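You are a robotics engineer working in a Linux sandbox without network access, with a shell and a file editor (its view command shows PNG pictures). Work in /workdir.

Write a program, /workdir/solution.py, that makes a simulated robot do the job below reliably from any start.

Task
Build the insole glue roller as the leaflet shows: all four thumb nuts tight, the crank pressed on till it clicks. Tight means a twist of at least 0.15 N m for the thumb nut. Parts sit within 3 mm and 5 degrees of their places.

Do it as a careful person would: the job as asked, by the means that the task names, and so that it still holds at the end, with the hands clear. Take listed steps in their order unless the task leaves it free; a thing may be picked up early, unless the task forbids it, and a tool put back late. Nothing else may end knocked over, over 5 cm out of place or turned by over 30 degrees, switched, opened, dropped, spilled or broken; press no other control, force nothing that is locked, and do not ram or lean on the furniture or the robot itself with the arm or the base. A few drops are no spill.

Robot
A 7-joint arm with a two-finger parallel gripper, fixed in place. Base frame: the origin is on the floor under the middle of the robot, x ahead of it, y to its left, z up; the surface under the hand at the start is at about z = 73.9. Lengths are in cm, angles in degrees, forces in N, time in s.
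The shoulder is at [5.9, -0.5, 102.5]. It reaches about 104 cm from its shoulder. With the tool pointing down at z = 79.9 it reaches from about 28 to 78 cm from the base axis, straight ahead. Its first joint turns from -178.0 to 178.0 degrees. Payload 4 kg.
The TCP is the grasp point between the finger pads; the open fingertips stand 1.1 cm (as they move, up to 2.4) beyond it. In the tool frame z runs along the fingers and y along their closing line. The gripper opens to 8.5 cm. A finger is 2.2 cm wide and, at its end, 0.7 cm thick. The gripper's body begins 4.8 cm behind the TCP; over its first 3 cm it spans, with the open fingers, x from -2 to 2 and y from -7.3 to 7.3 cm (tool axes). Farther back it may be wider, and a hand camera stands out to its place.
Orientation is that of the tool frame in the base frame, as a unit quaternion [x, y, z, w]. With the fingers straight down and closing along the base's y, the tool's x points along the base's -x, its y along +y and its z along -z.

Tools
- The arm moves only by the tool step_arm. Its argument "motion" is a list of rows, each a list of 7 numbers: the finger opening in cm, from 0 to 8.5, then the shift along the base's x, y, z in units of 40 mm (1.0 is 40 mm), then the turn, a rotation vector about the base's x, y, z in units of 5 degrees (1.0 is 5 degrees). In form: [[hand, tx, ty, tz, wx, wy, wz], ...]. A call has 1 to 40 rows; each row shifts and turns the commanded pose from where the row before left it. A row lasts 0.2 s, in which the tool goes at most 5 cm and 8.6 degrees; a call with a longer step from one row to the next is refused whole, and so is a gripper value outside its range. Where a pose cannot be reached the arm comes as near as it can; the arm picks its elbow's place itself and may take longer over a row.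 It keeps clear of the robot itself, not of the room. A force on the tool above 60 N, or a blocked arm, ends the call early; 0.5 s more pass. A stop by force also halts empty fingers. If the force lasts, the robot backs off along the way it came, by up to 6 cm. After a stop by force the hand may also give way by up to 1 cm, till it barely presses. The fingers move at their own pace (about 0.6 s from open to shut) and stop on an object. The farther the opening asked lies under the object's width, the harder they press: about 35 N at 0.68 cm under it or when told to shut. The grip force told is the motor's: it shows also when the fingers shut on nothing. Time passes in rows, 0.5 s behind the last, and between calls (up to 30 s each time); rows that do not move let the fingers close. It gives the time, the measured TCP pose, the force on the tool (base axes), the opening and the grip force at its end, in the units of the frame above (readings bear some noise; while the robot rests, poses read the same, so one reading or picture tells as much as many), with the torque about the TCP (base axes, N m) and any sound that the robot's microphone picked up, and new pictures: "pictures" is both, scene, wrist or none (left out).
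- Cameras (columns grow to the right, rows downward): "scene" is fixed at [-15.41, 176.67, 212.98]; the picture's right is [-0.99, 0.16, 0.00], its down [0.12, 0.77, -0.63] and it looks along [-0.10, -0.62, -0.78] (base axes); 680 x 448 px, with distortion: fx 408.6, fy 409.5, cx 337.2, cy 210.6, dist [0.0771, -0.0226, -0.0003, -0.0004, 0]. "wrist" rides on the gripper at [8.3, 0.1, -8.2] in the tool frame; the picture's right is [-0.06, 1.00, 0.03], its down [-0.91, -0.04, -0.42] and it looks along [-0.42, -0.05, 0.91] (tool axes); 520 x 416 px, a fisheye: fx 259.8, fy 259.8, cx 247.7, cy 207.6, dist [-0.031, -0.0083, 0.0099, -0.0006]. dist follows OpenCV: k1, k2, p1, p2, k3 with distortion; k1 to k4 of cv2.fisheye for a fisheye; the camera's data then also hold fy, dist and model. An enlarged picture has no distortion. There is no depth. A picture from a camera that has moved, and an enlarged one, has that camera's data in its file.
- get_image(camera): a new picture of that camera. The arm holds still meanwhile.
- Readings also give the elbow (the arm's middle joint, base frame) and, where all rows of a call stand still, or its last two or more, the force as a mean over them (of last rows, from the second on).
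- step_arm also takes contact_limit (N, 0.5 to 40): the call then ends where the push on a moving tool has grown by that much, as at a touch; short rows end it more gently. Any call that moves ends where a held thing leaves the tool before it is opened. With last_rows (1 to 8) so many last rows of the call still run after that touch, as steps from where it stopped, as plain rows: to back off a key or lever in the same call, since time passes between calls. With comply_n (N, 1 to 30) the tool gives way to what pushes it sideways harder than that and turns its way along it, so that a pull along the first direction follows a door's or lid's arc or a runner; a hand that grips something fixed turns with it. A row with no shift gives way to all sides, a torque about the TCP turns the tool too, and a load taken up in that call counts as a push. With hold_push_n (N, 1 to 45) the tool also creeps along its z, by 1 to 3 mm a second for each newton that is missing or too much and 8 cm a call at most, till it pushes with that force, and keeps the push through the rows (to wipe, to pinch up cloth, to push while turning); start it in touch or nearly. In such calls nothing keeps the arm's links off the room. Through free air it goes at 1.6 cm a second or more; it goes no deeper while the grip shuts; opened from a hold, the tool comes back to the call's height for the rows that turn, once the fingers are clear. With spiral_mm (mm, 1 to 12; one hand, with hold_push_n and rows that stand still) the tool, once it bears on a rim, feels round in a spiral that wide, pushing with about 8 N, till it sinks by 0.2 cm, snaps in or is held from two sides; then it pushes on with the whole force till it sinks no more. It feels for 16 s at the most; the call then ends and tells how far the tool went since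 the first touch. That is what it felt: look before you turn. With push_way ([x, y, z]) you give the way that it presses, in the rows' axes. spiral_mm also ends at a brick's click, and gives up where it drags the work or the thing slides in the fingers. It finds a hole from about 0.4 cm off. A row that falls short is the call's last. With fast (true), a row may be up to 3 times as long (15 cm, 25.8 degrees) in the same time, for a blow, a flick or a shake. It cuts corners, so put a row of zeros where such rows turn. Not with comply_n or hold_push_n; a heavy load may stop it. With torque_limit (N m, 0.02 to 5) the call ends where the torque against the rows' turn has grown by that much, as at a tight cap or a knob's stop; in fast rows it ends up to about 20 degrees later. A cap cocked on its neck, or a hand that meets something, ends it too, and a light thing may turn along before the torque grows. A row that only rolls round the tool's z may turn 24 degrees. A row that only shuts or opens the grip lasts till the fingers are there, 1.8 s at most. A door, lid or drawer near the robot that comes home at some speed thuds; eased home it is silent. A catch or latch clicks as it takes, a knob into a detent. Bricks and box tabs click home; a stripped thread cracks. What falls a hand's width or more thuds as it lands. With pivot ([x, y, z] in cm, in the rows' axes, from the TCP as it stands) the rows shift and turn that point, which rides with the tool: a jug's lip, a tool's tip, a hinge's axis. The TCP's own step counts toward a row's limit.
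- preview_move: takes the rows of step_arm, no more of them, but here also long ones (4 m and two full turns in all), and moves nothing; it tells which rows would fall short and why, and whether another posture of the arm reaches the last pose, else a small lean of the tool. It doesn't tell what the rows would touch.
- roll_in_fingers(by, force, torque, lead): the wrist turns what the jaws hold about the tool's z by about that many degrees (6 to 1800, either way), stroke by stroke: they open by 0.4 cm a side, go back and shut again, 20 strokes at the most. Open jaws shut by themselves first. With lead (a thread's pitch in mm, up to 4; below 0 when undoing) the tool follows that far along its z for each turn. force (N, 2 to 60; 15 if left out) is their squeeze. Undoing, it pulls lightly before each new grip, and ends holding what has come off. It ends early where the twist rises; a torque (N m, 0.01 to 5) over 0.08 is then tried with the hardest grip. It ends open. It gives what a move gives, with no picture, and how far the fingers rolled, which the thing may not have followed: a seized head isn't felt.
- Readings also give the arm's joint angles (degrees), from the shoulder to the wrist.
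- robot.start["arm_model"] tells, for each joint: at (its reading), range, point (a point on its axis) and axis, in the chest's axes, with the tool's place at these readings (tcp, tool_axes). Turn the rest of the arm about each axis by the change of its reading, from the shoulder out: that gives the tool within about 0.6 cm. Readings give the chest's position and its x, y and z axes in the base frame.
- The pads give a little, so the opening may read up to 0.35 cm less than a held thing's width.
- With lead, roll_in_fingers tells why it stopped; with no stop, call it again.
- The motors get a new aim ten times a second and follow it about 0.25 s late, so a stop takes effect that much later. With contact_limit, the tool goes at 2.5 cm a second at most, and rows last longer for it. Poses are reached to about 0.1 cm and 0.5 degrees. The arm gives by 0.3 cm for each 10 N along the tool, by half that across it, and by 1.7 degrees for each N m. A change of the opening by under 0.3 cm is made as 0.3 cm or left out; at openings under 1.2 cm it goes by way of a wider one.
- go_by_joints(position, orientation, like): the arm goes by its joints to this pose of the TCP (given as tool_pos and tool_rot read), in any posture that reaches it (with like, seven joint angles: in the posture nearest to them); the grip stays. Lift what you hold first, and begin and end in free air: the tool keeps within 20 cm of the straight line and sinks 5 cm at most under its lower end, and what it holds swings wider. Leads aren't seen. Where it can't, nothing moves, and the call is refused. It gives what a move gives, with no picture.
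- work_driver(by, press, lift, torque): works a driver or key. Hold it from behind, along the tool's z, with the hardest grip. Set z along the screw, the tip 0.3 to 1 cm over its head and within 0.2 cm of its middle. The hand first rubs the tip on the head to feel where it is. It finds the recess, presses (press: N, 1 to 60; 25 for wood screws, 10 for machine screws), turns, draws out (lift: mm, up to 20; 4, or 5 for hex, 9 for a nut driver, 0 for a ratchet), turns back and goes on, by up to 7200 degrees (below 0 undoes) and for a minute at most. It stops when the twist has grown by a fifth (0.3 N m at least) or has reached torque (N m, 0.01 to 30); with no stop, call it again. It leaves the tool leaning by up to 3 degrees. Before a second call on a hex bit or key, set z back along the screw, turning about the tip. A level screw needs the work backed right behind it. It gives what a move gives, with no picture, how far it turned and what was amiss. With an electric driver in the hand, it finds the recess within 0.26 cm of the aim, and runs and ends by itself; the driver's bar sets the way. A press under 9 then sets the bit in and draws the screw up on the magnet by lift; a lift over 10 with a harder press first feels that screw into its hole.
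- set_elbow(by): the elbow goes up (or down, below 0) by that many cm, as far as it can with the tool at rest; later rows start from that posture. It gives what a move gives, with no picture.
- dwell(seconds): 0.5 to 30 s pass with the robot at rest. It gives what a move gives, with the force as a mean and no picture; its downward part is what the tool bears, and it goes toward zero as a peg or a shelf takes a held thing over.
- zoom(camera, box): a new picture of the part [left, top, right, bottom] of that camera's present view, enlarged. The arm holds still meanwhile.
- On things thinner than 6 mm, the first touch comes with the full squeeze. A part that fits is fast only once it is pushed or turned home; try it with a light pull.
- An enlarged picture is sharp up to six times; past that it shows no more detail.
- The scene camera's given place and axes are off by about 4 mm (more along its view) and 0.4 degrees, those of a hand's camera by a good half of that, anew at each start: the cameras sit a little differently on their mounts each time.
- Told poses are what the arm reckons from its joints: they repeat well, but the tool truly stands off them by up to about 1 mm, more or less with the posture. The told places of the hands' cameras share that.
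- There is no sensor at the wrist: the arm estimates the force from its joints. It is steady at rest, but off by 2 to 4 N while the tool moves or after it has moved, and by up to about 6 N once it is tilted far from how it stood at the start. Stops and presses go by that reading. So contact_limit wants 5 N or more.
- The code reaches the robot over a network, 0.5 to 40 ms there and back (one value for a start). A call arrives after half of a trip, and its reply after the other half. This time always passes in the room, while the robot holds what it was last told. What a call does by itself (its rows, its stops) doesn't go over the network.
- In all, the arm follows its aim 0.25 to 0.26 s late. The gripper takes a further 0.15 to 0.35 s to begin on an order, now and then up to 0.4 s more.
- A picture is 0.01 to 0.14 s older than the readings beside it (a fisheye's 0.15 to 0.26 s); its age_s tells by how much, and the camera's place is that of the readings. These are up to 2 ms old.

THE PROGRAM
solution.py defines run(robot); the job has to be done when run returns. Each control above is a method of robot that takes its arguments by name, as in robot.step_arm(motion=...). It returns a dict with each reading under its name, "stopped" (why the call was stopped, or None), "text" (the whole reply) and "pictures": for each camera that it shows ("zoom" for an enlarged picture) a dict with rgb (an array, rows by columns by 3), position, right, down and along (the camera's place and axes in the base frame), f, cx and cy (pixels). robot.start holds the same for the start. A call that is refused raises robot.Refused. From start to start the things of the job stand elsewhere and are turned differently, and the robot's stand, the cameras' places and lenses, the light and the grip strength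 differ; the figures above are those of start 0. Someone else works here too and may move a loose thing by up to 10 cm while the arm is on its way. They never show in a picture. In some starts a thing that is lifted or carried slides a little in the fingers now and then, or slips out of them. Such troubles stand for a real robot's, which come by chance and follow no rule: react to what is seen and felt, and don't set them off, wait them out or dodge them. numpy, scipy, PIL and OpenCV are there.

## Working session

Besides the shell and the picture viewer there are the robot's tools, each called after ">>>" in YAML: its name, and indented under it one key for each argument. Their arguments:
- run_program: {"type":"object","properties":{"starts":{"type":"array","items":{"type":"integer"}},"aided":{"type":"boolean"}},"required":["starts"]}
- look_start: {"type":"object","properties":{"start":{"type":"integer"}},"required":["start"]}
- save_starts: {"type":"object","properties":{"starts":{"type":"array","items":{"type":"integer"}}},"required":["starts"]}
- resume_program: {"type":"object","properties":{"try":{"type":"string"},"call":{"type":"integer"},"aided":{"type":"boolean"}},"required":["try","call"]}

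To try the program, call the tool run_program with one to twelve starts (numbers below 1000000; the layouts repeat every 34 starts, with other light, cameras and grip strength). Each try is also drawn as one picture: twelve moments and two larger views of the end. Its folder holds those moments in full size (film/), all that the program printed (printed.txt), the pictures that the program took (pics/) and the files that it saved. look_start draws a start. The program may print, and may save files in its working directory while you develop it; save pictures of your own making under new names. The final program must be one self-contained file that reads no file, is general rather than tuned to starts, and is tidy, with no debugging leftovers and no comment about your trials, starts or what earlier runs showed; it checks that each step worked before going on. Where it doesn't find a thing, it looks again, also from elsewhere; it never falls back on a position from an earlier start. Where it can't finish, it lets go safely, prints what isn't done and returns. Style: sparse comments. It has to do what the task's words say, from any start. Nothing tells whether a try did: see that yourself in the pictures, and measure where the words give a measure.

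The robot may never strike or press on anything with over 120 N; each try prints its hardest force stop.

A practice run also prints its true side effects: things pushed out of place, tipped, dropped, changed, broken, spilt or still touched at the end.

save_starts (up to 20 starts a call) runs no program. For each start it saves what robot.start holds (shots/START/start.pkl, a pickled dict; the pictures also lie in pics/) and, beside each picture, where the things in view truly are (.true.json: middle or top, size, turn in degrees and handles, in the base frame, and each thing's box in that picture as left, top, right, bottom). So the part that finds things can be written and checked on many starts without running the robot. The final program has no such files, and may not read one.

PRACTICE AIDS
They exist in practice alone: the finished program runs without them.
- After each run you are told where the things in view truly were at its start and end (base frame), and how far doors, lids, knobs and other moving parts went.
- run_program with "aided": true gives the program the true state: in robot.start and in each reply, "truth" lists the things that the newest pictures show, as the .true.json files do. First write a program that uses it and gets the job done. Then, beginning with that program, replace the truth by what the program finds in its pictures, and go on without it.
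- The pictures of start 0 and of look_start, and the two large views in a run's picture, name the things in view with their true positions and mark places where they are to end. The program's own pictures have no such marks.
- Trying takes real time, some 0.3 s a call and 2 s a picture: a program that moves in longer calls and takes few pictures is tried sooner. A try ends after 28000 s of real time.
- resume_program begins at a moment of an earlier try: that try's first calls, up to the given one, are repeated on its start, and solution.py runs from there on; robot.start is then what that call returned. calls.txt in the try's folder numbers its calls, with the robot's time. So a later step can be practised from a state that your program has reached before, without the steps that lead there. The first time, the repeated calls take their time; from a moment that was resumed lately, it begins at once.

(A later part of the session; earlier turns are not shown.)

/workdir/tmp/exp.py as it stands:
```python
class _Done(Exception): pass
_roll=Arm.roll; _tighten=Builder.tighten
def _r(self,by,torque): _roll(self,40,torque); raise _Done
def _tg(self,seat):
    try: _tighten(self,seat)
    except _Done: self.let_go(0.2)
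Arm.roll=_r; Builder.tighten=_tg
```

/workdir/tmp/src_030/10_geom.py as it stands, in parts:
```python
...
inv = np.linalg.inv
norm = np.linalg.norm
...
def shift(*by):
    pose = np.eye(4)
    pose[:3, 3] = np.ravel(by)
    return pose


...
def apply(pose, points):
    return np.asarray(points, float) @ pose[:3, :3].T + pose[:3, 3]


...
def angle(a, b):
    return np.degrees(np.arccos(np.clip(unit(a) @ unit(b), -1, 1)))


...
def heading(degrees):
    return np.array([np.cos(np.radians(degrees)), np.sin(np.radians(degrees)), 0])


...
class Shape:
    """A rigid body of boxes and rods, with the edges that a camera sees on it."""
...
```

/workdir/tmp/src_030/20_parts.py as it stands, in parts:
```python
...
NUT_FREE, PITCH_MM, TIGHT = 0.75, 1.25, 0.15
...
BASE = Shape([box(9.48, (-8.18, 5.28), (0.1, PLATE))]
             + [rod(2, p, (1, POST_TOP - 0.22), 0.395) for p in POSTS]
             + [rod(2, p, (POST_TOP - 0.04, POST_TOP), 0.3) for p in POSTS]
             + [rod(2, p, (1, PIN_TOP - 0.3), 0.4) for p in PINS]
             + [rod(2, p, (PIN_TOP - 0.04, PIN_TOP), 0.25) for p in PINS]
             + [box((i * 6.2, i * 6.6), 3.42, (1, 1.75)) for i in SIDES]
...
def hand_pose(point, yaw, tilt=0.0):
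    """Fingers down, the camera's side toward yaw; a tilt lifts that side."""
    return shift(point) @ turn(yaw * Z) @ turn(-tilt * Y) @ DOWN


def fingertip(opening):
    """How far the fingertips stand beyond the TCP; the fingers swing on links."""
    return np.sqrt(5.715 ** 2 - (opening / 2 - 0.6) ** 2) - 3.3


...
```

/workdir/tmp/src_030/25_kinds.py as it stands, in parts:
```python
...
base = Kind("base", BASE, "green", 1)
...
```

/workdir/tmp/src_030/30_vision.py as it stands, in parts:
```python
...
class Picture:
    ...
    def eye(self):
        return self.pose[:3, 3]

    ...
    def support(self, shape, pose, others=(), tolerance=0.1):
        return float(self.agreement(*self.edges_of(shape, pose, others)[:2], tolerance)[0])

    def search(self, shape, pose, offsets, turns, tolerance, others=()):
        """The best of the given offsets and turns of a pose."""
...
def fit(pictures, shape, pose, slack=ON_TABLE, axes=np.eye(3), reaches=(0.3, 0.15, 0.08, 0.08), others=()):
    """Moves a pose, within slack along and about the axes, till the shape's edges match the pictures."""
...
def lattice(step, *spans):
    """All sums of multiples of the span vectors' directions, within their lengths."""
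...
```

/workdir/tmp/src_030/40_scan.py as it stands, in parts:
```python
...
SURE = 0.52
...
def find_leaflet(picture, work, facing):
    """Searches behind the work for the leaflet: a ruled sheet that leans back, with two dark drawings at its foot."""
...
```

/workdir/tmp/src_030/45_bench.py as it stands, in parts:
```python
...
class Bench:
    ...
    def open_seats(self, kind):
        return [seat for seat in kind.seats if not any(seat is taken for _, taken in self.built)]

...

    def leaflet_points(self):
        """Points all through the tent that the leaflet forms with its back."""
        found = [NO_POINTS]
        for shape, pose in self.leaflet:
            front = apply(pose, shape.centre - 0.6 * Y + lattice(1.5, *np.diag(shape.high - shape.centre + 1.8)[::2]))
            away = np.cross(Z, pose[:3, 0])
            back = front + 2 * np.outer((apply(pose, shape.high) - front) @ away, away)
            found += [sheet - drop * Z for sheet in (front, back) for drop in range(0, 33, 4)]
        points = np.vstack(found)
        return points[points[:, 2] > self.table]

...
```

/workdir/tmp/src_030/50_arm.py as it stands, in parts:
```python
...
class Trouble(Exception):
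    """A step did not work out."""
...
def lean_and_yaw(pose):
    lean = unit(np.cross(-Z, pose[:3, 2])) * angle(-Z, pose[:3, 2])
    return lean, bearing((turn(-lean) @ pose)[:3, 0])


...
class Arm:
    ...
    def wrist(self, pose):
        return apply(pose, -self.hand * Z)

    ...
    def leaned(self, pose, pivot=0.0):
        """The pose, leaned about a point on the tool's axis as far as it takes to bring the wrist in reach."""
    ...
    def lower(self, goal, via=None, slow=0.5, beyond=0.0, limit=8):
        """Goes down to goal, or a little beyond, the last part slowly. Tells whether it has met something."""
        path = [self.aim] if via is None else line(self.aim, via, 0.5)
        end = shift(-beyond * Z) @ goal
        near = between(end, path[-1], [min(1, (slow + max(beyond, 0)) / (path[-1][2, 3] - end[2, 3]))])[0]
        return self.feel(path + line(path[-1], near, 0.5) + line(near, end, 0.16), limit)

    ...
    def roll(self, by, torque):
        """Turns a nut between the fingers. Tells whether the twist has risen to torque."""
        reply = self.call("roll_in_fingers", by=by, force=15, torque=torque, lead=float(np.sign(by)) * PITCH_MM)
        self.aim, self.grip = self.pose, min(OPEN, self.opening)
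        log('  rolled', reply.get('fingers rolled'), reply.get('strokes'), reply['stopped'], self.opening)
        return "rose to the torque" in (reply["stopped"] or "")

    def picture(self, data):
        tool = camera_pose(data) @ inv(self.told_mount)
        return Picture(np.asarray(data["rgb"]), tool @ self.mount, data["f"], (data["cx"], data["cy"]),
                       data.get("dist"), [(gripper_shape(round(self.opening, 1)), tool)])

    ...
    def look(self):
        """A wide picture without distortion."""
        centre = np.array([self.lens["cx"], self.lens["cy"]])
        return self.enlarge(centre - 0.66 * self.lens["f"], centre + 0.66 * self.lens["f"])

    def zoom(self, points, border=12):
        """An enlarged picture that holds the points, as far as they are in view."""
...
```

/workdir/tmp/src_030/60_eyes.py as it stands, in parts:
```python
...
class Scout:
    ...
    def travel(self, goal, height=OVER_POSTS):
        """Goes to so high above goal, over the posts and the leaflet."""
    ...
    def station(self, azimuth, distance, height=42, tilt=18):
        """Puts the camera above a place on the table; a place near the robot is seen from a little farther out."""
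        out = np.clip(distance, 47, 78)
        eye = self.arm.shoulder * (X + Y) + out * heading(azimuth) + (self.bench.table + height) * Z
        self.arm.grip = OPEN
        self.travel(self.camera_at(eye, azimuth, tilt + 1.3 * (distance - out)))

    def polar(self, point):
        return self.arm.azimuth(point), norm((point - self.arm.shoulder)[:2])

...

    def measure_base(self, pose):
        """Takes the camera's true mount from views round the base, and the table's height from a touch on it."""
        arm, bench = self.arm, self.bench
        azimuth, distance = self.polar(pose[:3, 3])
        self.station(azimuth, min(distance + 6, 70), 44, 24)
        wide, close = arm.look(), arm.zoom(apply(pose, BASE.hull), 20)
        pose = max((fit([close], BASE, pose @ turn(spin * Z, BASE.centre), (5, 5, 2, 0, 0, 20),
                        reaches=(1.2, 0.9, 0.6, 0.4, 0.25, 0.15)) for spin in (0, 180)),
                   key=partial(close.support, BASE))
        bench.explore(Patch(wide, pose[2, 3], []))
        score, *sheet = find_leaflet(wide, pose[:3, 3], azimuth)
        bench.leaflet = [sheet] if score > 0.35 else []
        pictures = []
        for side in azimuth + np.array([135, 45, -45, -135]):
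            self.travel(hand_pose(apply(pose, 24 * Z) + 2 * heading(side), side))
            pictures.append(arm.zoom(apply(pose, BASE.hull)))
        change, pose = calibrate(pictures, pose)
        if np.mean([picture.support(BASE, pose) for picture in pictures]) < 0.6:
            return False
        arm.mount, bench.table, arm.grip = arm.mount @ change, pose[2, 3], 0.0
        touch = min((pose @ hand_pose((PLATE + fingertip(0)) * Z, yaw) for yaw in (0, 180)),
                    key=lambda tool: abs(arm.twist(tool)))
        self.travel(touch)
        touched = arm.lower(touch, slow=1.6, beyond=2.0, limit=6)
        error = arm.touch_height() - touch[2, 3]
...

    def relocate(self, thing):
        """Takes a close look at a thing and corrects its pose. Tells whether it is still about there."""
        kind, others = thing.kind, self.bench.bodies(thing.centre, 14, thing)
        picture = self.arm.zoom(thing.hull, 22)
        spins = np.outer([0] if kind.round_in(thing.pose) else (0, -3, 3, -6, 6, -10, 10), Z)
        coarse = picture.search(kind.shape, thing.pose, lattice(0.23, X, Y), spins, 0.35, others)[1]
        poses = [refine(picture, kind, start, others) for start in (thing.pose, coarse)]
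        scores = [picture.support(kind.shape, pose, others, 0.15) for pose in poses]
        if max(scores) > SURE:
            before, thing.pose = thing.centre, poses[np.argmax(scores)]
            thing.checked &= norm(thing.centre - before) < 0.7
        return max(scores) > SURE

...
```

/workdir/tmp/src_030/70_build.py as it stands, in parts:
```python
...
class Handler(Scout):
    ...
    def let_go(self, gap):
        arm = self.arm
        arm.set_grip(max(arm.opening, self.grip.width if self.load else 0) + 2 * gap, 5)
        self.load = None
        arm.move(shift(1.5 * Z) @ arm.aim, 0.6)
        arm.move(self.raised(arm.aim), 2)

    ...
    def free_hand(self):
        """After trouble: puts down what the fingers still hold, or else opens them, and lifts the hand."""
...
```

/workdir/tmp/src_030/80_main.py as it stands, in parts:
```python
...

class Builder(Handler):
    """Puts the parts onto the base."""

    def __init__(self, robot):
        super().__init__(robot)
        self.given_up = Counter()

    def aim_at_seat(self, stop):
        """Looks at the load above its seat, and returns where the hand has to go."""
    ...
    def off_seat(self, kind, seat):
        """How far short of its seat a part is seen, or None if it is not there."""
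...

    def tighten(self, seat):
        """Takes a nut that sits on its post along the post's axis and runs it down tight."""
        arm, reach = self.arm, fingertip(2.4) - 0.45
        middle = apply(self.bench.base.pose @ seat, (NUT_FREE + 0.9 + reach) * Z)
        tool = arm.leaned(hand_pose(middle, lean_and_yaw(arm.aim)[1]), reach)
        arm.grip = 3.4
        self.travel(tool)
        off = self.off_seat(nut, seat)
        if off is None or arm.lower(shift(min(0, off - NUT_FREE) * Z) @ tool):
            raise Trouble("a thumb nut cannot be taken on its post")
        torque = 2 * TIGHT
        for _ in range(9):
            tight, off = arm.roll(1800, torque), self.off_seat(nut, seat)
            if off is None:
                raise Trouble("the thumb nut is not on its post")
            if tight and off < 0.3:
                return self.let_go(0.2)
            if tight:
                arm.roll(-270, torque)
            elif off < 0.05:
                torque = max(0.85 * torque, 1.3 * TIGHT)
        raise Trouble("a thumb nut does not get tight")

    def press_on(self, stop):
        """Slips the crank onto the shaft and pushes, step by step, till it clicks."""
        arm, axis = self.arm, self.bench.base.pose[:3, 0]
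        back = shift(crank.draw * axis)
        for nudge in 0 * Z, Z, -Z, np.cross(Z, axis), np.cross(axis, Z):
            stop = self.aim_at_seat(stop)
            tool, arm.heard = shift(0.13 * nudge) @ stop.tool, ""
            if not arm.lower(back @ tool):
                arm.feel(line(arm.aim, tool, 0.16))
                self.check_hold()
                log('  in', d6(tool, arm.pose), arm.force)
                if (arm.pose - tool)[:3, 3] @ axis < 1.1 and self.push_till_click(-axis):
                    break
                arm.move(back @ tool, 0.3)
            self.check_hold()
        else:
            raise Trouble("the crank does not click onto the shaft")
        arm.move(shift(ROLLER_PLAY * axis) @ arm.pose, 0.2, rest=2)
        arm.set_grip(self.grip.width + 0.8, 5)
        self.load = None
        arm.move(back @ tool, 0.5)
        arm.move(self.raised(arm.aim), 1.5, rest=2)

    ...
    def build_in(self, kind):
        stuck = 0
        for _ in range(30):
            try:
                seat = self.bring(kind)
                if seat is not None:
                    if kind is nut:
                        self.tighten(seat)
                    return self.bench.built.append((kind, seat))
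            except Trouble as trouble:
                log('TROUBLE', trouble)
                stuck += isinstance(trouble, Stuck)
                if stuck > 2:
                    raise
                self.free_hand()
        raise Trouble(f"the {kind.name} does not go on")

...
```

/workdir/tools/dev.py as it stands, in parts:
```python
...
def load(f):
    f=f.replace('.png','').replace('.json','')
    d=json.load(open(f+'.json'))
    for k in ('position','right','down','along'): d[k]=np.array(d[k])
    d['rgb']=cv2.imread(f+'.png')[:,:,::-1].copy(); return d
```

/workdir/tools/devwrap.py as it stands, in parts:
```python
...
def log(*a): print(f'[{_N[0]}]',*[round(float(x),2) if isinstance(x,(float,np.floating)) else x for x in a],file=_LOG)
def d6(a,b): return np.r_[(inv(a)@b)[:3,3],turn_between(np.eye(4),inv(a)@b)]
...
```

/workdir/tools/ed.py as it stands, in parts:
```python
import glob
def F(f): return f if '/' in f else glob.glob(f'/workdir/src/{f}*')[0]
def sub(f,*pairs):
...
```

```bash
cd /workdir; cat > tmp/t_drift.py <<'E'
import json,glob,sys,numpy as np
from scipy.spatial.transform import Rotation as R
np.set_printoptions(precision=2,suppress=True)
def cam(f):
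    d=json.load(open(f)); T=np.eye(4); T[:3,3]=d['position']; T[:3,:3]=R.from_matrix(np.c_[d['right'],d['down'],d['along']]).as_matrix(); return T
r='runs/030_start5019/pics/'
print(sorted(glob.glob(r+'00[0-3]*')))
for f in sorted(glob.glob(r+'000*.json')): print(f,open(f).read()[:600])
E
python tmp/t_drift.py; sed -n 240,312p runs/022_start21/trace.txt | grep -B1 roll_in | cut -c1-230; sed -n 1,60p src/40_scan.py; cat src/55_plan.py | sed -n 1,90p
```

```text
['runs/030_start5019/pics/000_scene.json', 'runs/030_start5019/pics/000_scene.png', 'runs/030_start5019/pics/000_wrist.json', 'runs/030_start5019/pics/000_wrist.png', 'runs/030_start5019/pics/003_zoom.json', 'runs/030_start5019/pics/003_zoom.png']
runs/030_start5019/pics/000_scene.json {"position": [-147.76, 103.58, 204.6], "right": [-0.6987, -0.7154, 0.0], "down": [-0.5468, 0.5341, -0.6448], "along": [0.4613, -0.4505, -0.7643], "f": 380.5, "cx": 343.2, "cy": 226.7, "fy": 380.1, "dist": [0.062, -0.0059, -0.0004, -0.0018, 0], "model": "radial", "age_s": 0.055}
runs/030_start5019/pics/000_wrist.json {"position": [33.69, 19.87, 116.64], "right": [0.0681, 0.997, -0.0369], "down": [0.8724, -0.0415, 0.4871], "along": [0.4841, -0.0654, -0.8726], "f": 253.9, "cx": 263.7, "cy": 205.2, "fy": 253.9, "dist": [-0.0014, -0.0073, 0.0104, 0.0008], "model": "fisheye", "age_s": 0.227}
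357 step_arm 13 {'contact_limit': 8} 817.0 [42.92, 56.66, 92.2] [0.4, -1.1, 0.6] [0.3, -0.05, 0.23] 3.44 0.0 [55.0, 59.6, -7.2, 31.9, 6.2, 88.7, -6.7] 
358 roll_in_fingers 0 {'by': 1800, 'force': 15, 'torque': 0.3, 'lead': 1.25} 879.6 [42.91, 56.61, 92.03] [-0.2, -1.7, -0.2] [0.22, -0.11, 0.23] 3.76 0.1 [61.3, 58.5, 17.8, 35.1, -15.8, 87.2, -159.2] mean force: [-0.14, -1.67, -0.3
360 roll_in_fingers 0 {'by': 1800, 'force': 15, 'torque': 0.3, 'lead': 1.25} 938.7 [42.89, 56.6, 91.75] [0.3, -1.6, 0.2] [0.27, 0.02, 0.0] 3.76 0.0 [62.2, 58.4, 19.5, 35.9, -16.5, 86.5, -159.5] mean force: [0.25, -1.63, 0.18] | fi
362 roll_in_fingers 0 {'by': 1800, 'force': 15, 'torque': 0.3, 'lead': 1.25} 993.1 [42.9, 56.61, 91.64] [0.1, -1.3, -2.1] [0.19, 0.12, 0.06] 3.72 0.1 [60.4, 57.9, 12.7, 36.5, -10.7, 85.3, -119.8] mean force: [0.15, -1.31, -2.04] |
--
386 step_arm 13 {'contact_limit': 8} 1038.0 [55.22, 47.06, 92.13] [0.9, -0.6, 0.3] [0.14, -0.09, 0.32] 3.44 0.0 [41.7, 61.0, -8.9, 29.3, 7.9, 90.0, 6.1] 
387 roll_in_fingers 0 {'by': 1800, 'force': 15, 'torque': 0.3, 'lead': 1.25} 1100.3 [55.22, 47.05, 91.85] [0.4, -0.6, 0.0] [0.21, 0.2, 0.16] 3.52 0.1 [47.7, 60.3, 17.9, 31.4, -15.8, 89.4, -156.5] mean force: [0.39, -0.65, 0.01] | 
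389 roll_in_fingers 0 {'by': 1800, 'force': 15, 'torque': 0.3, 'lead': 1.25} 1170.7 [55.25, 47.13, 91.57] [-0.3, -0.1, -1.6] [0.17, 0.01, 0.11] 3.52 0.1 [48.8, 59.8, 19.8, 33.2, -16.8, 87.8, -156.4] mean force: [-0.32, -0.15, -1.6
391 roll_in_fingers 0 {'by': 1800, 'force': 15, 'torque': 0.3, 'lead': 1.25} 1218.6 [55.17, 47.03, 91.53] [0.9, -0.2, -0.7] [-0.07, 0.25, 0.16] 3.52 0.1 [41.9, 59.2, -6.6, 34.1, 5.8, 85.8, 5.8] mean force: [0.91, -0.23, -0.61] | f
--
415 step_arm 13 {'contact_limit': 8} 1262.6 [46.05, 60.7, 92.24] [0.8, 0.5, -0.1] [0.07, 0.18, 0.13] 3.36 0.0 [55.7, 66.4, -5.5, 17.0, 5.2, 91.1, -5.2] 
416 roll_in_fingers 0 {'by': 1800, 'force': 15, 'torque': 0.3, 'lead': 1.25} 1324.5 [46.16, 60.84, 92.1] [0.2, -0.1, -0.8] [-0.03, -0.03, 0.23] 3.52 0.1 [57.2, 69.3, 7.8, 10.3, -7.2, 95.8, -154.4] mean force: [-0.19, -1.29, -1.33]
418 roll_in_fingers 0 {'by': 1800, 'force': 15, 'torque': 0.3, 'lead': 1.25} 1395.5 [46.09, 60.78, 92.04] [1.1, 0.2, -0.8] [0.08, 0.08, 0.15] 3.52 0.2 [56.9, 71.5, 6.0, 5.3, -5.3, 99.1, -155.3] mean force: [0.41, -0.46, -1.32] | f
420 roll_in_fingers 0 {'by': 1800, 'force': 15, 'torque': 0.3, 'lead': 1.25} 1445.5 [46.1, 60.71, 92.13] [0.0, 0.0, -1.5] [0.1, -0.17, 0.03] 3.52 0.0 [56.5, 69.5, -2.6, 10.1, 3.1, 95.9, 40.8] mean force: [0.12, 0.01, -1.28] | fing
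--
444 step_arm 14 {'contact_limit': 8} 1492.5 [58.36, 51.19, 92.18] [-0.5, -0.3, 0.0] [0.13, -0.02, 0.25] 3.44 0.1 [44.2, 67.5, -1.2, 14.5, 1.4, 92.0, 7.8] 
445 roll_in_fingers 0 {'by': 1800, 'force': 15, 'torque': 0.3, 'lead': 1.25} 1556.2 [58.5, 51.33, 92.2] [1.1, -1.2, -0.7] [0.05, 0.0, 0.22] 3.64 0.0 [44.4, 68.6, 1.9, 11.9, -1.9, 93.5, -86.5] mean force: [0.79, -1.42, -0.85] | fin
447 roll_in_fingers 0 {'by': 1800, 'force': 15, 'torque': 0.3, 'lead': 1.25} 1615.6 [58.36, 51.23, 92.21] [0.4, -0.3, -0.1] [0.11, 0.21, 0.2] 3.52 0.0 [45.2, 68.0, 7.3, 13.1, -6.6, 93.2, -156.1] mean force: [0.66, 0.21, -0.5] | fi
449 roll_in_fingers 0 {'by': 1800, 'force': 15, 'torque': 0.3, 'lead': 1.25} 1677.0 [58.36, 51.14, 92.16] [0.6, 0.4, -0.8] [-0.08, 0.01, -0.02] 3.52 0.1 [43.7, 67.6, -2.6, 14.4, 1.9, 92.1, -5.2] mean force: [0.7, 0.37, -0.84] | fi
# ---------------------------------------------------------------- finding things

SURE = 0.52


@dataclass(eq=False)
class Thing:
    """A thing is checked when there is no doubt on which face it lies."""
    kind: Kind
    pose: np.ndarray
    table: float
    score: float = 1.0
    checked: bool = False

    @property
    def centre(self):
        return apply(self.pose, self.kind.shape.centre)

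    @property
    def hull(self):
        return apply(self.pose, self.kind.shape.hull)

    @property
    def hung(self):
        return bool(self.kind is crank and self.pose[2, 2] > 0.9 and self.pose[2, 3] > self.table + 4)

    @property
    def draw(self):
        return self.hung * self.kind.draw * self.pose[:3, 0]

    @property
    def bodies(self):
        return [(self.kind.shape, self.pose)] + [(STAND, self.pose @ STAND_UNDER_CRANK)] * self.hung


def refine(picture, kind, pose, others=()):
    slack = (5, 5, 0, 0, 0, 0 if kind.round_in(pose) else 60)
    pose = fit([picture], kind.shape, pose, slack, reaches=(0.45, 0.25, 0.12, 0.08), others=others)
    if kind is ribbed_roller:
        here, there = (picture.support(LONG_SHAFT, end) if picture.shows(apply(end, LONG_SHAFT.hull)).all() else 0.4
                       for end in (pose, pose @ turn(180 * Z)))
        return pose @ turn(180 * Z) if there > here + 0.15 else pose
    return pose


class Patch:
    """A part of a picture that is yet to be explained by things on the table."""

    def __init__(self, picture, table, known, ground=NO_POINTS):
        self.picture, self.table, self.colours = picture, table, picture.colours(ground)
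        seen = np.vstack([np.argwhere(self.colours["bare"])[:, ::-1],
                          picture.project(ground[(ground - picture.eye) @ picture.pose[:3, 2] > 10])])
        hull = cv2.convexHull(seen.astype(np.int32))
        on_table = cv2.fillConvexPoly(np.zeros(picture.rgb.shape[:2], np.uint8), hull, 1)
        self.view, self.others = grown(on_table, 4) & picture.unblocked, []
        self.rule_out(known)

    def outline(self, bodies):
        """What the bodies cover; the rollers may still lie in front of the cradle."""
        masks = [self.picture.silhouette(shape, pose) & ~(self.colours["grey"] & (shape is CRADLE))
# ---------------------------------------------------------------- planning

Stop = namedtuple("Stop", "cost tool target gap drop")
Plan = namedtuple("Plan", "cost grip pick place")
NOWHERE = Stop(np.inf, None, None, 0, 0)
AWKWARD = 8.5
RAKE = 1.3


def poised(tool):
    """Where the hand stands just before it slips its fingers over a part."""
    return shift(2 * unit(Z - tool[2, 1] * tool[:3, 1])) @ tool


def rocked(tool, by):
    """The hand leaned along its closing line; a narrow part tips along with it when the fingers shut."""
    return turn(by * unit(np.cross(Z, tool[:3, 1])), apply(tool, 1.7 * Z)) @ tool if by else tool


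class Planner:
    """Chooses grips with which the hand is in reach and clear both where it takes a part and where it leaves it."""

    def __init__(self, arm, bench):
        self.arm, self.bench, self.failed = arm, bench, []

    @contextmanager
    def trying(self, tool):
        """A pose that leads to trouble stays noted as failed."""
        self.failed.append(tool)
        yield
        self.failed.pop()

    def over_table(self, tool, opening):
        return apply(tool, hand_shape(round(min(opening, OPEN), 1)).hull)[:, 2].min() - self.bench.table

    def room(self, tool, opening, obstacles, draw=0 * X):
        """The hand's least clearance when it comes straight down, and then in against draw, to this pose."""
        hand = hand_shape(round(min(opening, OPEN), 1))
        if self.over_table(tool, opening) < 0.18 or self.bench.overhang(apply(tool, hand.hull)).any():
            return -1.0
        tall = obstacles[obstacles[:, 2] > self.arm.wrist(tool)[2] - 8]
        forearm = spaced(self.arm.wrist(tool), self.arm.shoulder, 5)[:6]
        if len(tall) and norm(tall[:, None] - forearm, axis=2).min() < 7.5:
            return -1.0
        way = [self.arm.leaned(shift(draw + up * Z) @ poised(tool)) for up in range(0, 13 if draw.any() else 3, 2)]
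        return clearance(obstacles, [(hand, pose) for pose in [tool, shift(draw) @ tool][:1 + draw.any()] + way], 1.5)

    def postures(self, kind, grip, targets, rocks=(0,)):
        """The tool poses in reach, handiest first, for targets that are given with a pose and a way to come free."""
        found = []
        for (target, pose, way), rock in itertools.product(targets, rocks):
            for tool in (rocked(square, rock) for square in pose @ np.array(kind.symmetries) @ grip.pose):
                if tool[2, 2] > -0.45 or abs(tool[2, 1]) > 0.8:
                    continue
                if self.arm.reaches(tool) and self.arm.reaches(shift(way) @ tool, 0.5):
                    twist = abs(self.arm.twist(tool))
                    cost = angle(tool[:3, 2], -Z) / 30 + twist / 400 + max(0, twist - 135) / 20
                    cost += abs(norm(self.arm.wrist(tool) - self.arm.shoulder) - 52) / 60
                    cost += 2 * sum(norm((tool - other)[:3] * (1, 1, 1, 0.1)) < 0.6 for other in self.failed)
                    found.append((cost + 3 * bool(rock) + abs(rock) / 4, tool, target))
        return sorted(found, key=lambda f: f[0])

    def pick(self, kind, grip, obstacles, least, limit):
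        best, targets = NOWHERE, [(thing, thing.pose, thing.draw if thing.hung else 3 * Z) for thing in obstacles]
        rocks = (0, -7, 7, -14, 14) if least < 0 and grip.width < 3 and kind.oblong else (0,)
        for cost, tool, thing in self.postures(kind, grip, targets, rocks):
            for gap, extra in (0.6, 0), (0.3, 0.6):
                if cost + extra < min(best.cost, limit):
                    room = self.room(tool, grip.width + 2 * gap, obstacles[thing], thing.draw)
                    total = cost + extra + 2 * (1.5 - room) + 20 * max(0, 0.25 - room)
                    shut = [(gripper_shape(grip.width), tool)]
                    if room > least and total < best.cost and clearance(obstacles[thing], shut) > min(room, 0.2) - 0.01:
                        best = Stop(total, tool, thing, gap, 0)
        return best

    def seat(self, kind, grip, obstacles, limit=np.inf, like=None):
        """Where the hand cannot go all the way, it lets the part slide the last bit. A soft sleeve that is held
        aslant tends to catch on its post."""
        best, draw = NOWHERE, kind.draw * self.bench.base.pose[:3, 0]
        targets = [(seat, self.bench.base.pose @ seat, draw if kind.draw else max(1.5, kind.way_in(seat) + 0.4) * Z)
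                   for seat in self.bench.open_seats(kind)]
        for cost, tool, seat in self.postures(kind, grip, targets):
            if like and (seat is not like.target or abs(tool[:3, 1] @ like.tool[:3, 1] - 1) > 0.02):
                continue
            cost += AWKWARD * (kind is sleeve and angle(tool[:3, 2], -Z) > 25)
            for drop in (0, 0.3, 0.6, 0.9, 1.2) if kind.slides else (0,):
                if cost + 2 * drop < min(best.cost, limit):
                    room = self.room(shift(drop * Z) @ tool, grip.width + 0.5, obstacles, draw)
                    total = cost + 2 * drop + max(0, 1 - room)
                    if room > (-0.08 if like and drop >= like.drop else 0.08) and total < best.cost:
```

```bash
cd /workdir; cat >> tmp/t_drift.py <<'E'
C0=cam(r+'000_wrist.json'); M=np.eye(4); M[:3,:3]=np.diag([-1,1,-1.])@C0[:3,:3]
# mount offset from the pictures of one nut that the hand turned round
A=[];b=[]
for n in (465,468,470):
    C=cam(r+f'{n}_zoom.json'); Rt=C[:3,:3]@M[:3,:3].T; A.append(np.c_[Rt[:2,:2],np.eye(2)]); b.append(C[:2,3]-Rt[:2,2]*-8.2)
x=np.linalg.lstsq(np.vstack(A),np.concatenate(b),rcond=None)[0]; print(x); M[:3,3]=[*x[:2],-8.2]
for n in (465,468,470,494,498,501,503,527,531,533,536,557,559,563,565):
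    T=cam(r+f'{n}_zoom.json')@np.linalg.inv(M); print(n,T[:3,3],'pad',T[:3,3]+2*T[:3,2],'lean',np.degrees(np.arccos(-T[2,2])).round(1))
E
python tmp/t_drift.py | tail -16; grep -h roll_in runs/022_start{1,30,32,6,11}/trace.txt | sed 's/{.*}//' | awk '{print $1,$5,$6,$7,$19}' | paste - - - 
```

```text
[ 7.83  0.11 55.17 47.03]
465 [55.17 46.99 91.79] pad [55.14 47.   89.79] lean 0.7
468 [55.18 47.07 91.46] pad [55.18 47.07 89.46] lean 0.2
470 [55.17 47.03 91.31] pad [55.16 47.03 89.31] lean 0.2
494 [42.9  56.64 94.41] pad [42.9  56.64 92.41] lean 0.1
498 [42.85 56.61 91.73] pad [42.84 56.6  89.73] lean 0.4
501 [42.86 56.62 91.46] pad [42.86 56.65 89.46] lean 0.7
503 [42.83 56.46 91.35] pad [42.82 56.46 89.35] lean 0.4
527 [46.12 60.72 94.48] pad [46.25 60.92 92.49] lean 6.7
531 [46.15 60.93 91.82] pad [46.24 61.07 89.83] lean 5.0
533 [46.07 60.77 91.61] pad [46.18 60.9  89.61] lean 4.9
536 [46.04 60.73 91.44] pad [46.16 60.88 89.45] lean 5.6
557 [58.39 51.15 94.55] pad [58.56 51.38 92.57] lean 8.2
559 [58.41 51.26 94.52] pad [58.59 51.45 92.54] lean 7.4
563 [58.46 51.36 91.73] pad [58.59 51.48 89.74] lean 5.1
565 [59.95 49.04 91.98] pad [60.09 49.18 89.99] lean 5.8
402 [53.16, 27.35, 90.12] 79.5,	404 [53.29, 27.45, 89.82] 79.7,	406 [53.22, 27.43, 89.75] 78.3,
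432 [49.95, 31.68, 90.27] 80.1,	434 [49.93, 31.67, 90.02] 81.0,	436 [49.87, 31.62, 89.91] 80.8,
461 [62.17, 41.25, 90.12] 20.4,	463 [62.23, 41.26, 89.81] 18.5,	465 [62.25, 41.35, 89.68] 17.2,
490 [65.55, 37.06, 90.25] 18.0,	492 [65.52, 37.05, 89.95] 17.6,	494 [65.52, 37.07, 89.88] 18.3,
347 [40.78, -40.19, 91.19] 82.3,	349 [40.74, -40.11, 90.92] 81.7,	351 [40.81, -40.15, 90.79] 81.2,
376 [45.79, -38.13, 91.2] 76.6,	378 [45.75, -38.13, 90.84] 77.3,	380 [45.74, -38.11, 90.71] 76.2,
405 [46.69, -54.58, 91.18] 35.0,	407 [46.71, -54.53, 90.9] 34.5,	409 [46.8, -54.54, 90.83] 32.4,
434 [51.66, -52.53, 91.22] 21.6,	436 [51.64, -52.54, 90.84] 22.9,	438 [51.68, -52.58, 90.67] 20.0,
383 [36.21, 41.2, 91.84] 85.7,	385 [36.2, 41.19, 91.53] 86.1,	387 [36.25, 41.22, 91.42] 85.6,
412 [32.74, 45.33, 91.7] 82.7,	414 [32.78, 45.38, 91.53] 82.1,	416 [32.71, 45.39, 91.37] 81.7,
441 [48.09, 51.44, 91.67] 39.5,	443 [48.06, 51.42, 91.45] 41.2,	445 [48.09, 51.39, 91.3] 39.3,
470 [44.58, 55.56, 91.69] 33.8,	472 [44.53, 55.5, 91.45] 34.2,	474 [44.54, 55.53, 91.3] 33.4,
444 [51.64, 21.02, 90.2] 87.1,	446 [51.59, 21.05, 89.87] 88.6,	448 [51.6, 21.05, 89.68] 88.2,
493 [44.04, 34.71, 90.29] 84.7,	495 [44.07, 34.71, 89.96] 84.1,	497 [44.07, 34.85, 89.83] 83.3,
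522 [56.35, 23.63, 90.24] 75.2,	524 [56.32, 23.7, 89.95] 75.9,	526 [56.34, 23.68, 89.82] 75.3,
551 [48.83, 37.35, 90.22] 71.4,	553 [48.76, 37.38, 89.82] 72.7,	555 [48.79, 37.36, 89.77] 72.4,
316 [49.87, 18.77, 91.59] 93.5,	318 [49.87, 18.79, 91.37] 93.9,	320 [49.85, 18.79, 91.26] 93.2,
345 [53.52, 22.68, 91.73] 81.4,	347 [53.51, 22.73, 91.5] 82.3,	349 [53.54, 22.63, 91.31] 82.2,
374 [61.17, 8.02, 91.63] 73.7,	376 [61.22, 8.04, 91.32] 74.4,	378 [61.2, 8.08, 91.2] 74.4,
403 [64.95, 11.98, 91.47] 62.2,	405 [64.85, 11.98, 91.12] 64.0,	407 [64.87, 11.95, 91.03] 63.1,
```

```bash
cd /workdir; cat tools/ed.py; diff -r src tmp/src_030 && echo same; cat > tmp/e1.py <<'E'
import re
def sub(f,a,b):
    f='/workdir/src/'+f+'.py'; s=open(f).read(); assert s.count(a)==1,(f,a,s.count(a)); open(f,'w').write(s.replace(a,b))
sub('45_bench','''    def leaflet_points(self):''','''    def machine(self):
        """The base and what is built onto it as one shape."""
        return Shape(BASE.solids + [(low + seat[:3, 3], high + seat[:3, 3], axis)
                                    for kind, seat in self.built for low, high, axis in kind.shape.solids], step=0.35)

    def leaflet_points(self):''')
sub('60_eyes','''    def measure_base(self, pose):''','''    def overlook(self, pose):
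        azimuth, distance = self.polar(pose[:3, 3])
        self.station(azimuth, min(distance + 6, 70), 44, 24)
        return self.arm.look()

    def views_round(self, pose):
        pictures = []
        for side in self.arm.azimuth(pose[:3, 3]) + np.array([135, 45, -45, -135]):
            self.travel(hand_pose(apply(pose, 24 * Z) + 2 * heading(side), side))
            pictures.append(self.arm.zoom(apply(pose, BASE.hull)))
        return pictures

    def measure_base(self, pose):''')
sub('60_eyes','''        azimuth, distance = self.polar(pose[:3, 3])
        self.station(azimuth, min(distance + 6, 70), 44, 24)
        wide, close = arm.look(), arm.zoom''','''        wide, close = self.overlook(pose), arm.zoom''')
sub('60_eyes','find_leaflet(wide, pose[:3, 3], azimuth)','find_leaflet(wide, pose[:3, 3], arm.azimuth(pose[:3, 3]))')
sub('60_eyes','''        pictures = []
        for side in azimuth + np.array([135, 45, -45, -135]):
            self.travel(hand_pose(apply(pose, 24 * Z) + 2 * heading(side), side))
            pictures.append(arm.zoom(apply(pose, BASE.hull)))
''','''        pictures = self.views_round(pose)
''')
sub('60_eyes','''    def relocate(self, thing):''','''    def follow_base(self):
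        """The base stands loose. Measures it anew, and takes the new pose if that fits clearly better."""
        thing, shape = self.bench.base, self.bench.machine()
        coarse = self.overlook(thing.pose).search(shape, thing.pose, lattice(0.5, 10 * X, 10 * Y),
                                                  np.outer(np.arange(-30, 31, 3), Z), 0.6)[1]
        pictures = self.views_round(coarse)
        poses = [thing.pose] + [fit(pictures, shape, start, reaches=(0.6, 0.4, 0.25, 0.15, 0.1, 0.08))
                                for start in (thing.pose, coarse)]
        scores = [np.mean([picture.support(shape, pose) for picture in pictures]) + 0.04 * (pose is thing.pose)
                  for pose in poses]
        log('  BASE', *[d6(thing.pose, p)[[0, 1, 5]] for p in (coarse, *poses[1:])], np.array(scores))
        if max(scores) > SURE:
            thing.pose = poses[np.argmax(scores)]

    def relocate(self, thing):''')
s=open('/workdir/src/80_main.py').read()
a=s.index('    def tighten'); b=s.index('    def press_on')
s=s[:a]+'''    def reach_for_nut(self, seat):
        """Brings the open fingers down round a nut that sits on its post."""
        arm = self.arm
        middle = apply(self.bench.base.pose @ seat, (NUT_FREE + 0.9 + NUT_IN_HAND) * Z)
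        tool = arm.leaned(hand_pose(middle, lean_and_yaw(arm.aim)[1]), NUT_IN_HAND)
        arm.grip = 3.4
        self.travel(tool)
        off = self.off_seat(nut, seat)
        if off is None or arm.lower(shift(np.clip(off - NUT_FREE, -0.5, 0) * Z) @ tool):
            raise Trouble("a thumb nut cannot be taken on its post")

    def tighten(self, seat):
        """Runs a nut down tight. The rolling hand can wander off and take the base along."""
        arm, torque = self.arm, 2 * TIGHT
        self.reach_for_nut(seat)
        for _ in range(12):
            tight, off = arm.roll(1800, torque), self.off_seat(nut, seat)
            astray = norm(apply(inv(self.bench.base.pose @ seat) @ arm.pose, NUT_IN_HAND * Z)[:2])
            log('  astray', astray, 'lean', angle(arm.pose[:3, 2], -Z), 'spare', arm.upper + arm.fore - norm(arm.wrist(arm.pose) - arm.shoulder), arm.reading['joint angles'][3])
            if off is None or astray > 0.4:
                self.let_go(0.4)
                self.follow_base()
                self.reach_for_nut(seat)
            elif tight and off < 0.3:
                return self.let_go(0.2)
            elif tight:
                arm.roll(-270, torque)
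            elif off < 0.05:
                torque = max(0.85 * torque, 1.3 * TIGHT)
        raise Trouble("a thumb nut does not get tight")

'''+s[b:]
open('/workdir/src/80_main.py','w').write(s)
sub('80_main','''                self.free_hand()
        raise''','''                at_base = norm((self.arm.aim - self.bench.base.pose)[:2, 3]) < 16
                self.free_hand()
                if at_base:
                    with suppress(Trouble):
                        self.follow_base()
        raise''')
sub('80_main','''class Builder(Handler):''','''NUT_IN_HAND = fingertip(2.4) - 0.45


class Builder(Handler):''')
E
python tmp/e1.py; cp tmp/exp.py tmp/short.py; cat tmp/short.py - > tmp/exp.py <<'E'
_b2=Builder.build_in
def _b3(self,kind):
    _b2(self,kind)
    if not self.bench.open_seats(kind) and kind not in (nut,crank):
        p=self.bench.base.pose; t=_tm.process_time(); self.follow_base(); log('  changed',kind.name,self.bench.base.pose is not p,_tm.process_time()-t); self.bench.base.pose=p
Builder.build_in=_b3
E
sh tools/b.sh
```

```text
import glob
def F(f): return f if '/' in f else glob.glob(f'/workdir/src/{f}*')[0]
def sub(f,*pairs):
    f=F(f); s=open(f).read()
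    for a,b in zip(pairs[::2],pairs[1::2]):
        assert s.count(a)==1,(f,a,s.count(a)); s=s.replace(a,b)
    open(f,'w').write(s)
def cut(f,a,b,new):
    f=F(f); s=open(f).read(); i=s.index(a); j=s.index(b,i+1) if b else len(s)
    open(f,'w').write(s[:i]+new+s[j:])
same
```

>>> run_program:
  starts: [5019,30,6,2343]
  aided: true

```text
start 5019: the program ran to its end; ended at 1514 s after 660 calls; force stops 0; side effects: none; picture: runs/031_start5019/film.png
truly, at the start (base frame, cm): glue roller base middle [49.8, 52.8, 82.5], turned -38.0 degrees; glue trough middle [32.5, 40.4, 75.8], turned -120.0 degrees; bottom bearing middle [57.7, 19.2, 76.3], turned 145.0 degrees; bottom bearing middle [53.0, 34.1, 76.3], turned 141.0 degrees; ribbed roller middle [28.9, 64.0, 77.7], turned -138.0 degrees; feed plate middle [46.2, 24.0, 77.7], turned -68.0 degrees; middle bearing middle [64.5, 33.0, 76.9], turned -45.0 degrees; middle bearing middle [75.1, 25.5, 76.9], turned 25.0 degrees; rubber roller middle [34.1, 70.0, 77.7], turned 42.0 degrees; bearing cover middle [49.0, 14.7, 75.5], turned -74.0 degrees; bearing cover middle [45.7, 37.1, 75.5], turned 32.0 degrees; buffer sleeve middle [77.1, 35.0, 75.7], turned 3.0 degrees; buffer sleeve middle [67.2, 30.1, 75.7], turned 17.0 degrees; buffer sleeve middle [83.0, 16.6, 75.7], turned -158.0 degrees; buffer sleeve middle [61.0, 36.4, 75.7], turned 128.0 degrees; top bridge middle [17.2, 56.8, 75.2], turned -19.0 degrees
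truly, at the end (base frame, cm): glue roller base middle [49.8, 52.8, 82.5], turned -38.0 degrees; bottom bearing middle [56.9, 49.2, 77.9], turned -38.0 degrees; bottom bearing middle [44.5, 58.7, 77.9], turned 142.0 degrees; ribbed roller middle [51.5, 53.3, 79.4], turned -128.0 degrees; feed plate middle [47.6, 49.9, 79.3], turned -38.0 degrees; middle bearing middle [44.5, 58.8, 81.7], turned -38.0 degrees; middle bearing middle [56.9, 49.2, 81.7], turned -38.0 degrees; rubber roller middle [50.6, 54.0, 83.9], turned 52.0 degrees; bearing cover middle [44.5, 58.8, 84.7], turned -38.0 degrees; bearing cover middle [56.9, 49.2, 84.7], turned -38.0 degrees; buffer sleeve middle [46.2, 60.9, 86.5], turned 10.0 degrees; buffer sleeve middle [42.9, 56.6, 86.5], turned 25.0 degrees; buffer sleeve middle [58.6, 51.2, 86.5], turned -150.0 degrees; buffer sleeve middle [55.2, 47.0, 86.5], turned 130.0 degrees; top bridge middle [50.8, 54.0, 88.0], turned -38.0 degrees; thumb nut middle [55.2, 47.0, 90.1], turned -99.0 degrees
The glue roller is built: all four thumb nuts are tight and the crank has clicked on.

start 30: the program ran to its end; ended at 2608 s after 991 calls; force stops 0; side effects: none; picture: runs/031_start30/film.png
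truly, at the start (base frame, cm): glue roller base middle [44.9, -46.9, 81.9], turned -68.0 degrees; glue trough middle [36.7, -23.2, 75.1], turned -151.0 degrees; bottom bearing middle [-3.7, -61.8, 75.6], turned 104.0 degrees; bottom bearing middle [33.5, -55.8, 75.6], turned 15.0 degrees; ribbed roller middle [59.3, -23.6, 77.0], turned 132.0 degrees; feed plate middle [27.2, -32.9, 77.1], turned -5.0 degrees; middle bearing middle [28.1, -58.3, 76.3], turned -33.0 degrees; middle bearing middle [6.0, -56.1, 76.3], turned 48.0 degrees; rubber roller middle [65.3, -28.8, 77.0], turned -48.0 degrees; bearing cover middle [13.4, -74.9, 74.8], turned 159.0 degrees; bearing cover middle [8.5, -46.2, 74.8], turned -59.0 degrees; buffer sleeve middle [17.6, -48.2, 75.0], turned -65.0 degrees; buffer sleeve middle [19.7, -70.7, 75.0], turned -67.0 degrees; buffer sleeve middle [6.3, -40.5, 75.0], turned -159.0 degrees; buffer sleeve middle [17.0, -42.5, 75.0], turned -112.0 degrees; top bridge middle [50.6, -13.5, 74.5], turned 165.0 degrees
truly, at the end (base frame, cm): glue roller base middle [44.9, -46.9, 81.9], turned -68.0 degrees; glue trough middle [46.3, -46.5, 76.7], turned 112.0 degrees; bottom bearing middle [43.3, -39.2, 77.2], turned -67.0 degrees; bottom bearing middle [49.2, -53.6, 77.2], turned -68.0 degrees; ribbed roller middle [46.6, -47.3, 78.8], turned -158.0 degrees; feed plate middle [41.5, -48.3, 78.7], turned -68.0 degrees; middle bearing middle [49.2, -53.7, 81.1], turned 112.0 degrees; middle bearing middle [43.3, -39.2, 81.1], turned 112.0 degrees; rubber roller middle [46.2, -46.3, 83.2], turned -157.0 degrees; bearing cover middle [49.2, -53.6, 84.1], turned 112.0 degrees; bearing cover middle [43.2, -39.1, 84.1], turned -68.0 degrees;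 buffer sleeve middle [40.8, -40.2, 85.9], turned -30.0 degrees; buffer sleeve middle [46.7, -54.7, 85.9], turned -122.0 degrees; top bridge middle [46.2, -46.5, 87.4], turned 112.0 degrees; thumb nut middle [45.8, -38.1, 89.4], turned 64.0 degrees; thumb nut middle [46.7, -54.6, 89.4], turned -86.0 degrees
Stopped, because the crank does not go on. Not built in: 1 x crank.

start 6: the program ran to its end; ended at 1435 s after 661 calls; force stops 0; side effects: none; picture: runs/031_start6/film.png
truly, at the start (base frame, cm): glue roller base middle [48.9, 28.5, 80.9], turned -61.0 degrees; glue trough middle [27.4, 28.1, 74.2], turned -43.0 degrees; bottom bearing middle [69.0, 5.5, 74.7], turned -50.0 degrees; bottom bearing middle [62.5, 31.0, 74.7], turned 146.0 degrees; ribbed roller middle [35.1, 49.1, 76.1], turned -149.0 degrees; feed plate middle [38.9, 7.8, 76.1], turned -75.0 degrees; middle bearing middle [45.5, 0.5, 75.3], turned 143.0 degrees; middle bearing middle [82.2, 9.3, 75.3], turned -81.0 degrees; rubber roller middle [41.3, 54.0, 76.1], turned 31.0 degrees; bearing cover middle [52.7, 8.8, 73.9], turned 33.0 degrees; bearing cover middle [46.1, -8.3, 73.9], turned 15.0 degrees; buffer sleeve middle [41.2, 16.5, 74.1], turned 158.0 degrees; buffer sleeve middle [52.8, -4.6, 74.1], turned 23.0 degrees; buffer sleeve middle [67.0, 12.3, 74.1], turned -172.0 degrees; top bridge middle [17.2, 49.9, 73.6], turned -47.0 degrees; thumb nut middle [63.0, 21.5, 73.8], turned -138.0 degrees
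truly, at the end (base frame, cm): glue roller base middle [48.9, 28.5, 80.9], turned -61.0 degrees; glue trough middle [50.2, 29.2, 75.8], turned -61.0 degrees; bottom bearing middle [54.0, 22.4, 76.3], turned -61.0 degrees; bottom bearing middle [46.4, 36.0, 76.3], turned 119.0 degrees; ribbed roller middle [50.7, 28.3, 77.8], turned -151.0 degrees; feed plate middle [45.7, 26.7, 77.7], turned -61.0 degrees; middle bearing middle [46.4, 36.1, 80.1], turned 119.0 degrees; middle bearing middle [54.0, 22.3, 80.1], turned 119.0 degrees; rubber roller middle [50.3, 29.2, 82.3], turned 29.0 degrees; bearing cover middle [54.0, 22.3, 83.1], turned -61.0 degrees; bearing cover middle [46.5, 36.0, 83.1], turned -61.0 degrees; buffer sleeve middle [48.8, 37.4, 84.9], turned -173.0 degrees; buffer sleeve middle [51.6, 21.0, 84.9], turned 52.0 degrees; buffer sleeve middle [56.4, 23.6, 84.9], turned 173.0 degrees; buffer sleeve middle [44.1, 34.7, 84.9], turned -128.0 degrees; top bridge middle [50.2, 29.2, 86.4], turned -61.0 degrees
The glue roller is built: all four thumb nuts are tight and the crank has clicked on.

start 2343: the program ran to its end; ended at 1313 s after 580 calls; force stops 0; side effects: none; picture: runs/031_start2343/film.png
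truly, at the start (base frame, cm): glue roller base middle [54.5, 6.4, 82.7], turned 23.0 degrees; glue trough middle [35.8, 14.0, 76.0], turned 155.0 degrees; bottom bearing middle [43.9, -18.8, 76.5], turned -26.0 degrees; bottom bearing middle [61.2, -26.1, 76.5], turned -68.0 degrees; ribbed roller middle [47.7, 30.9, 77.9], turned -176.0 degrees; feed plate middle [31.7, -4.5, 77.9], turned -93.0 degrees; middle bearing middle [42.1, -44.7, 77.1], turned -80.0 degrees; middle bearing middle [51.8, -11.5, 77.1], turned -134.0 degrees; rubber roller middle [55.4, 32.5, 77.9], turned 4.0 degrees; bearing cover middle [34.0, -29.9, 75.7], turned 140.0 degrees; bearing cover middle [67.2, -30.7, 75.7], turned 113.0 degrees; buffer sleeve middle [63.7, -41.6, 75.9], turned -103.0 degrees; buffer sleeve middle [69.4, -8.5, 75.9], turned 63.0 degrees; buffer sleeve middle [36.8, -2.0, 75.9], turned -23.0 degrees; buffer sleeve middle [38.7, -21.6, 75.9], turned 122.0 degrees; top bridge middle [33.8, 34.1, 75.4], turned 115.0 degrees
truly, at the end (base frame, cm): glue roller base middle [54.5, 6.4, 82.7], turned 23.0 degrees; glue trough middle [53.9, 7.8, 77.6], turned -157.0 degrees; bottom bearing middle [61.1, 10.8, 78.1], turned 23.0 degrees; bottom bearing middle [46.7, 4.7, 78.1], turned -157.0 degrees; ribbed roller middle [54.8, 8.1, 79.6], turned -67.0 degrees; feed plate middle [56.0, 3.0, 79.5], turned 23.0 degrees; middle bearing middle [46.7, 4.6, 81.9], turned -157.0 degrees; middle bearing middle [61.1, 10.8, 81.9], turned -157.0 degrees; rubber roller middle [53.8, 7.7, 84.1], turned -67.0 degrees; bearing cover middle [61.1, 10.8, 84.9], turned -157.0 degrees; bearing cover middle [46.7, 4.6, 84.9], turned -157.0 degrees; buffer sleeve middle [47.8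, 2.2, 86.7], turned -65.0 degrees; buffer sleeve middle [62.1, 8.3, 86.7], turned 119.0 degrees; buffer sleeve middle [45.6, 7.1, 86.7], turned -5.0 degrees; buffer sleeve middle [60.1, 13.3, 86.7], turned 175.0 degrees; top bridge middle [53.9, 7.7, 88.2], turned 23.0 degrees
The glue roller is built: all four thumb nuts are tight and the crank has clicked on.
```

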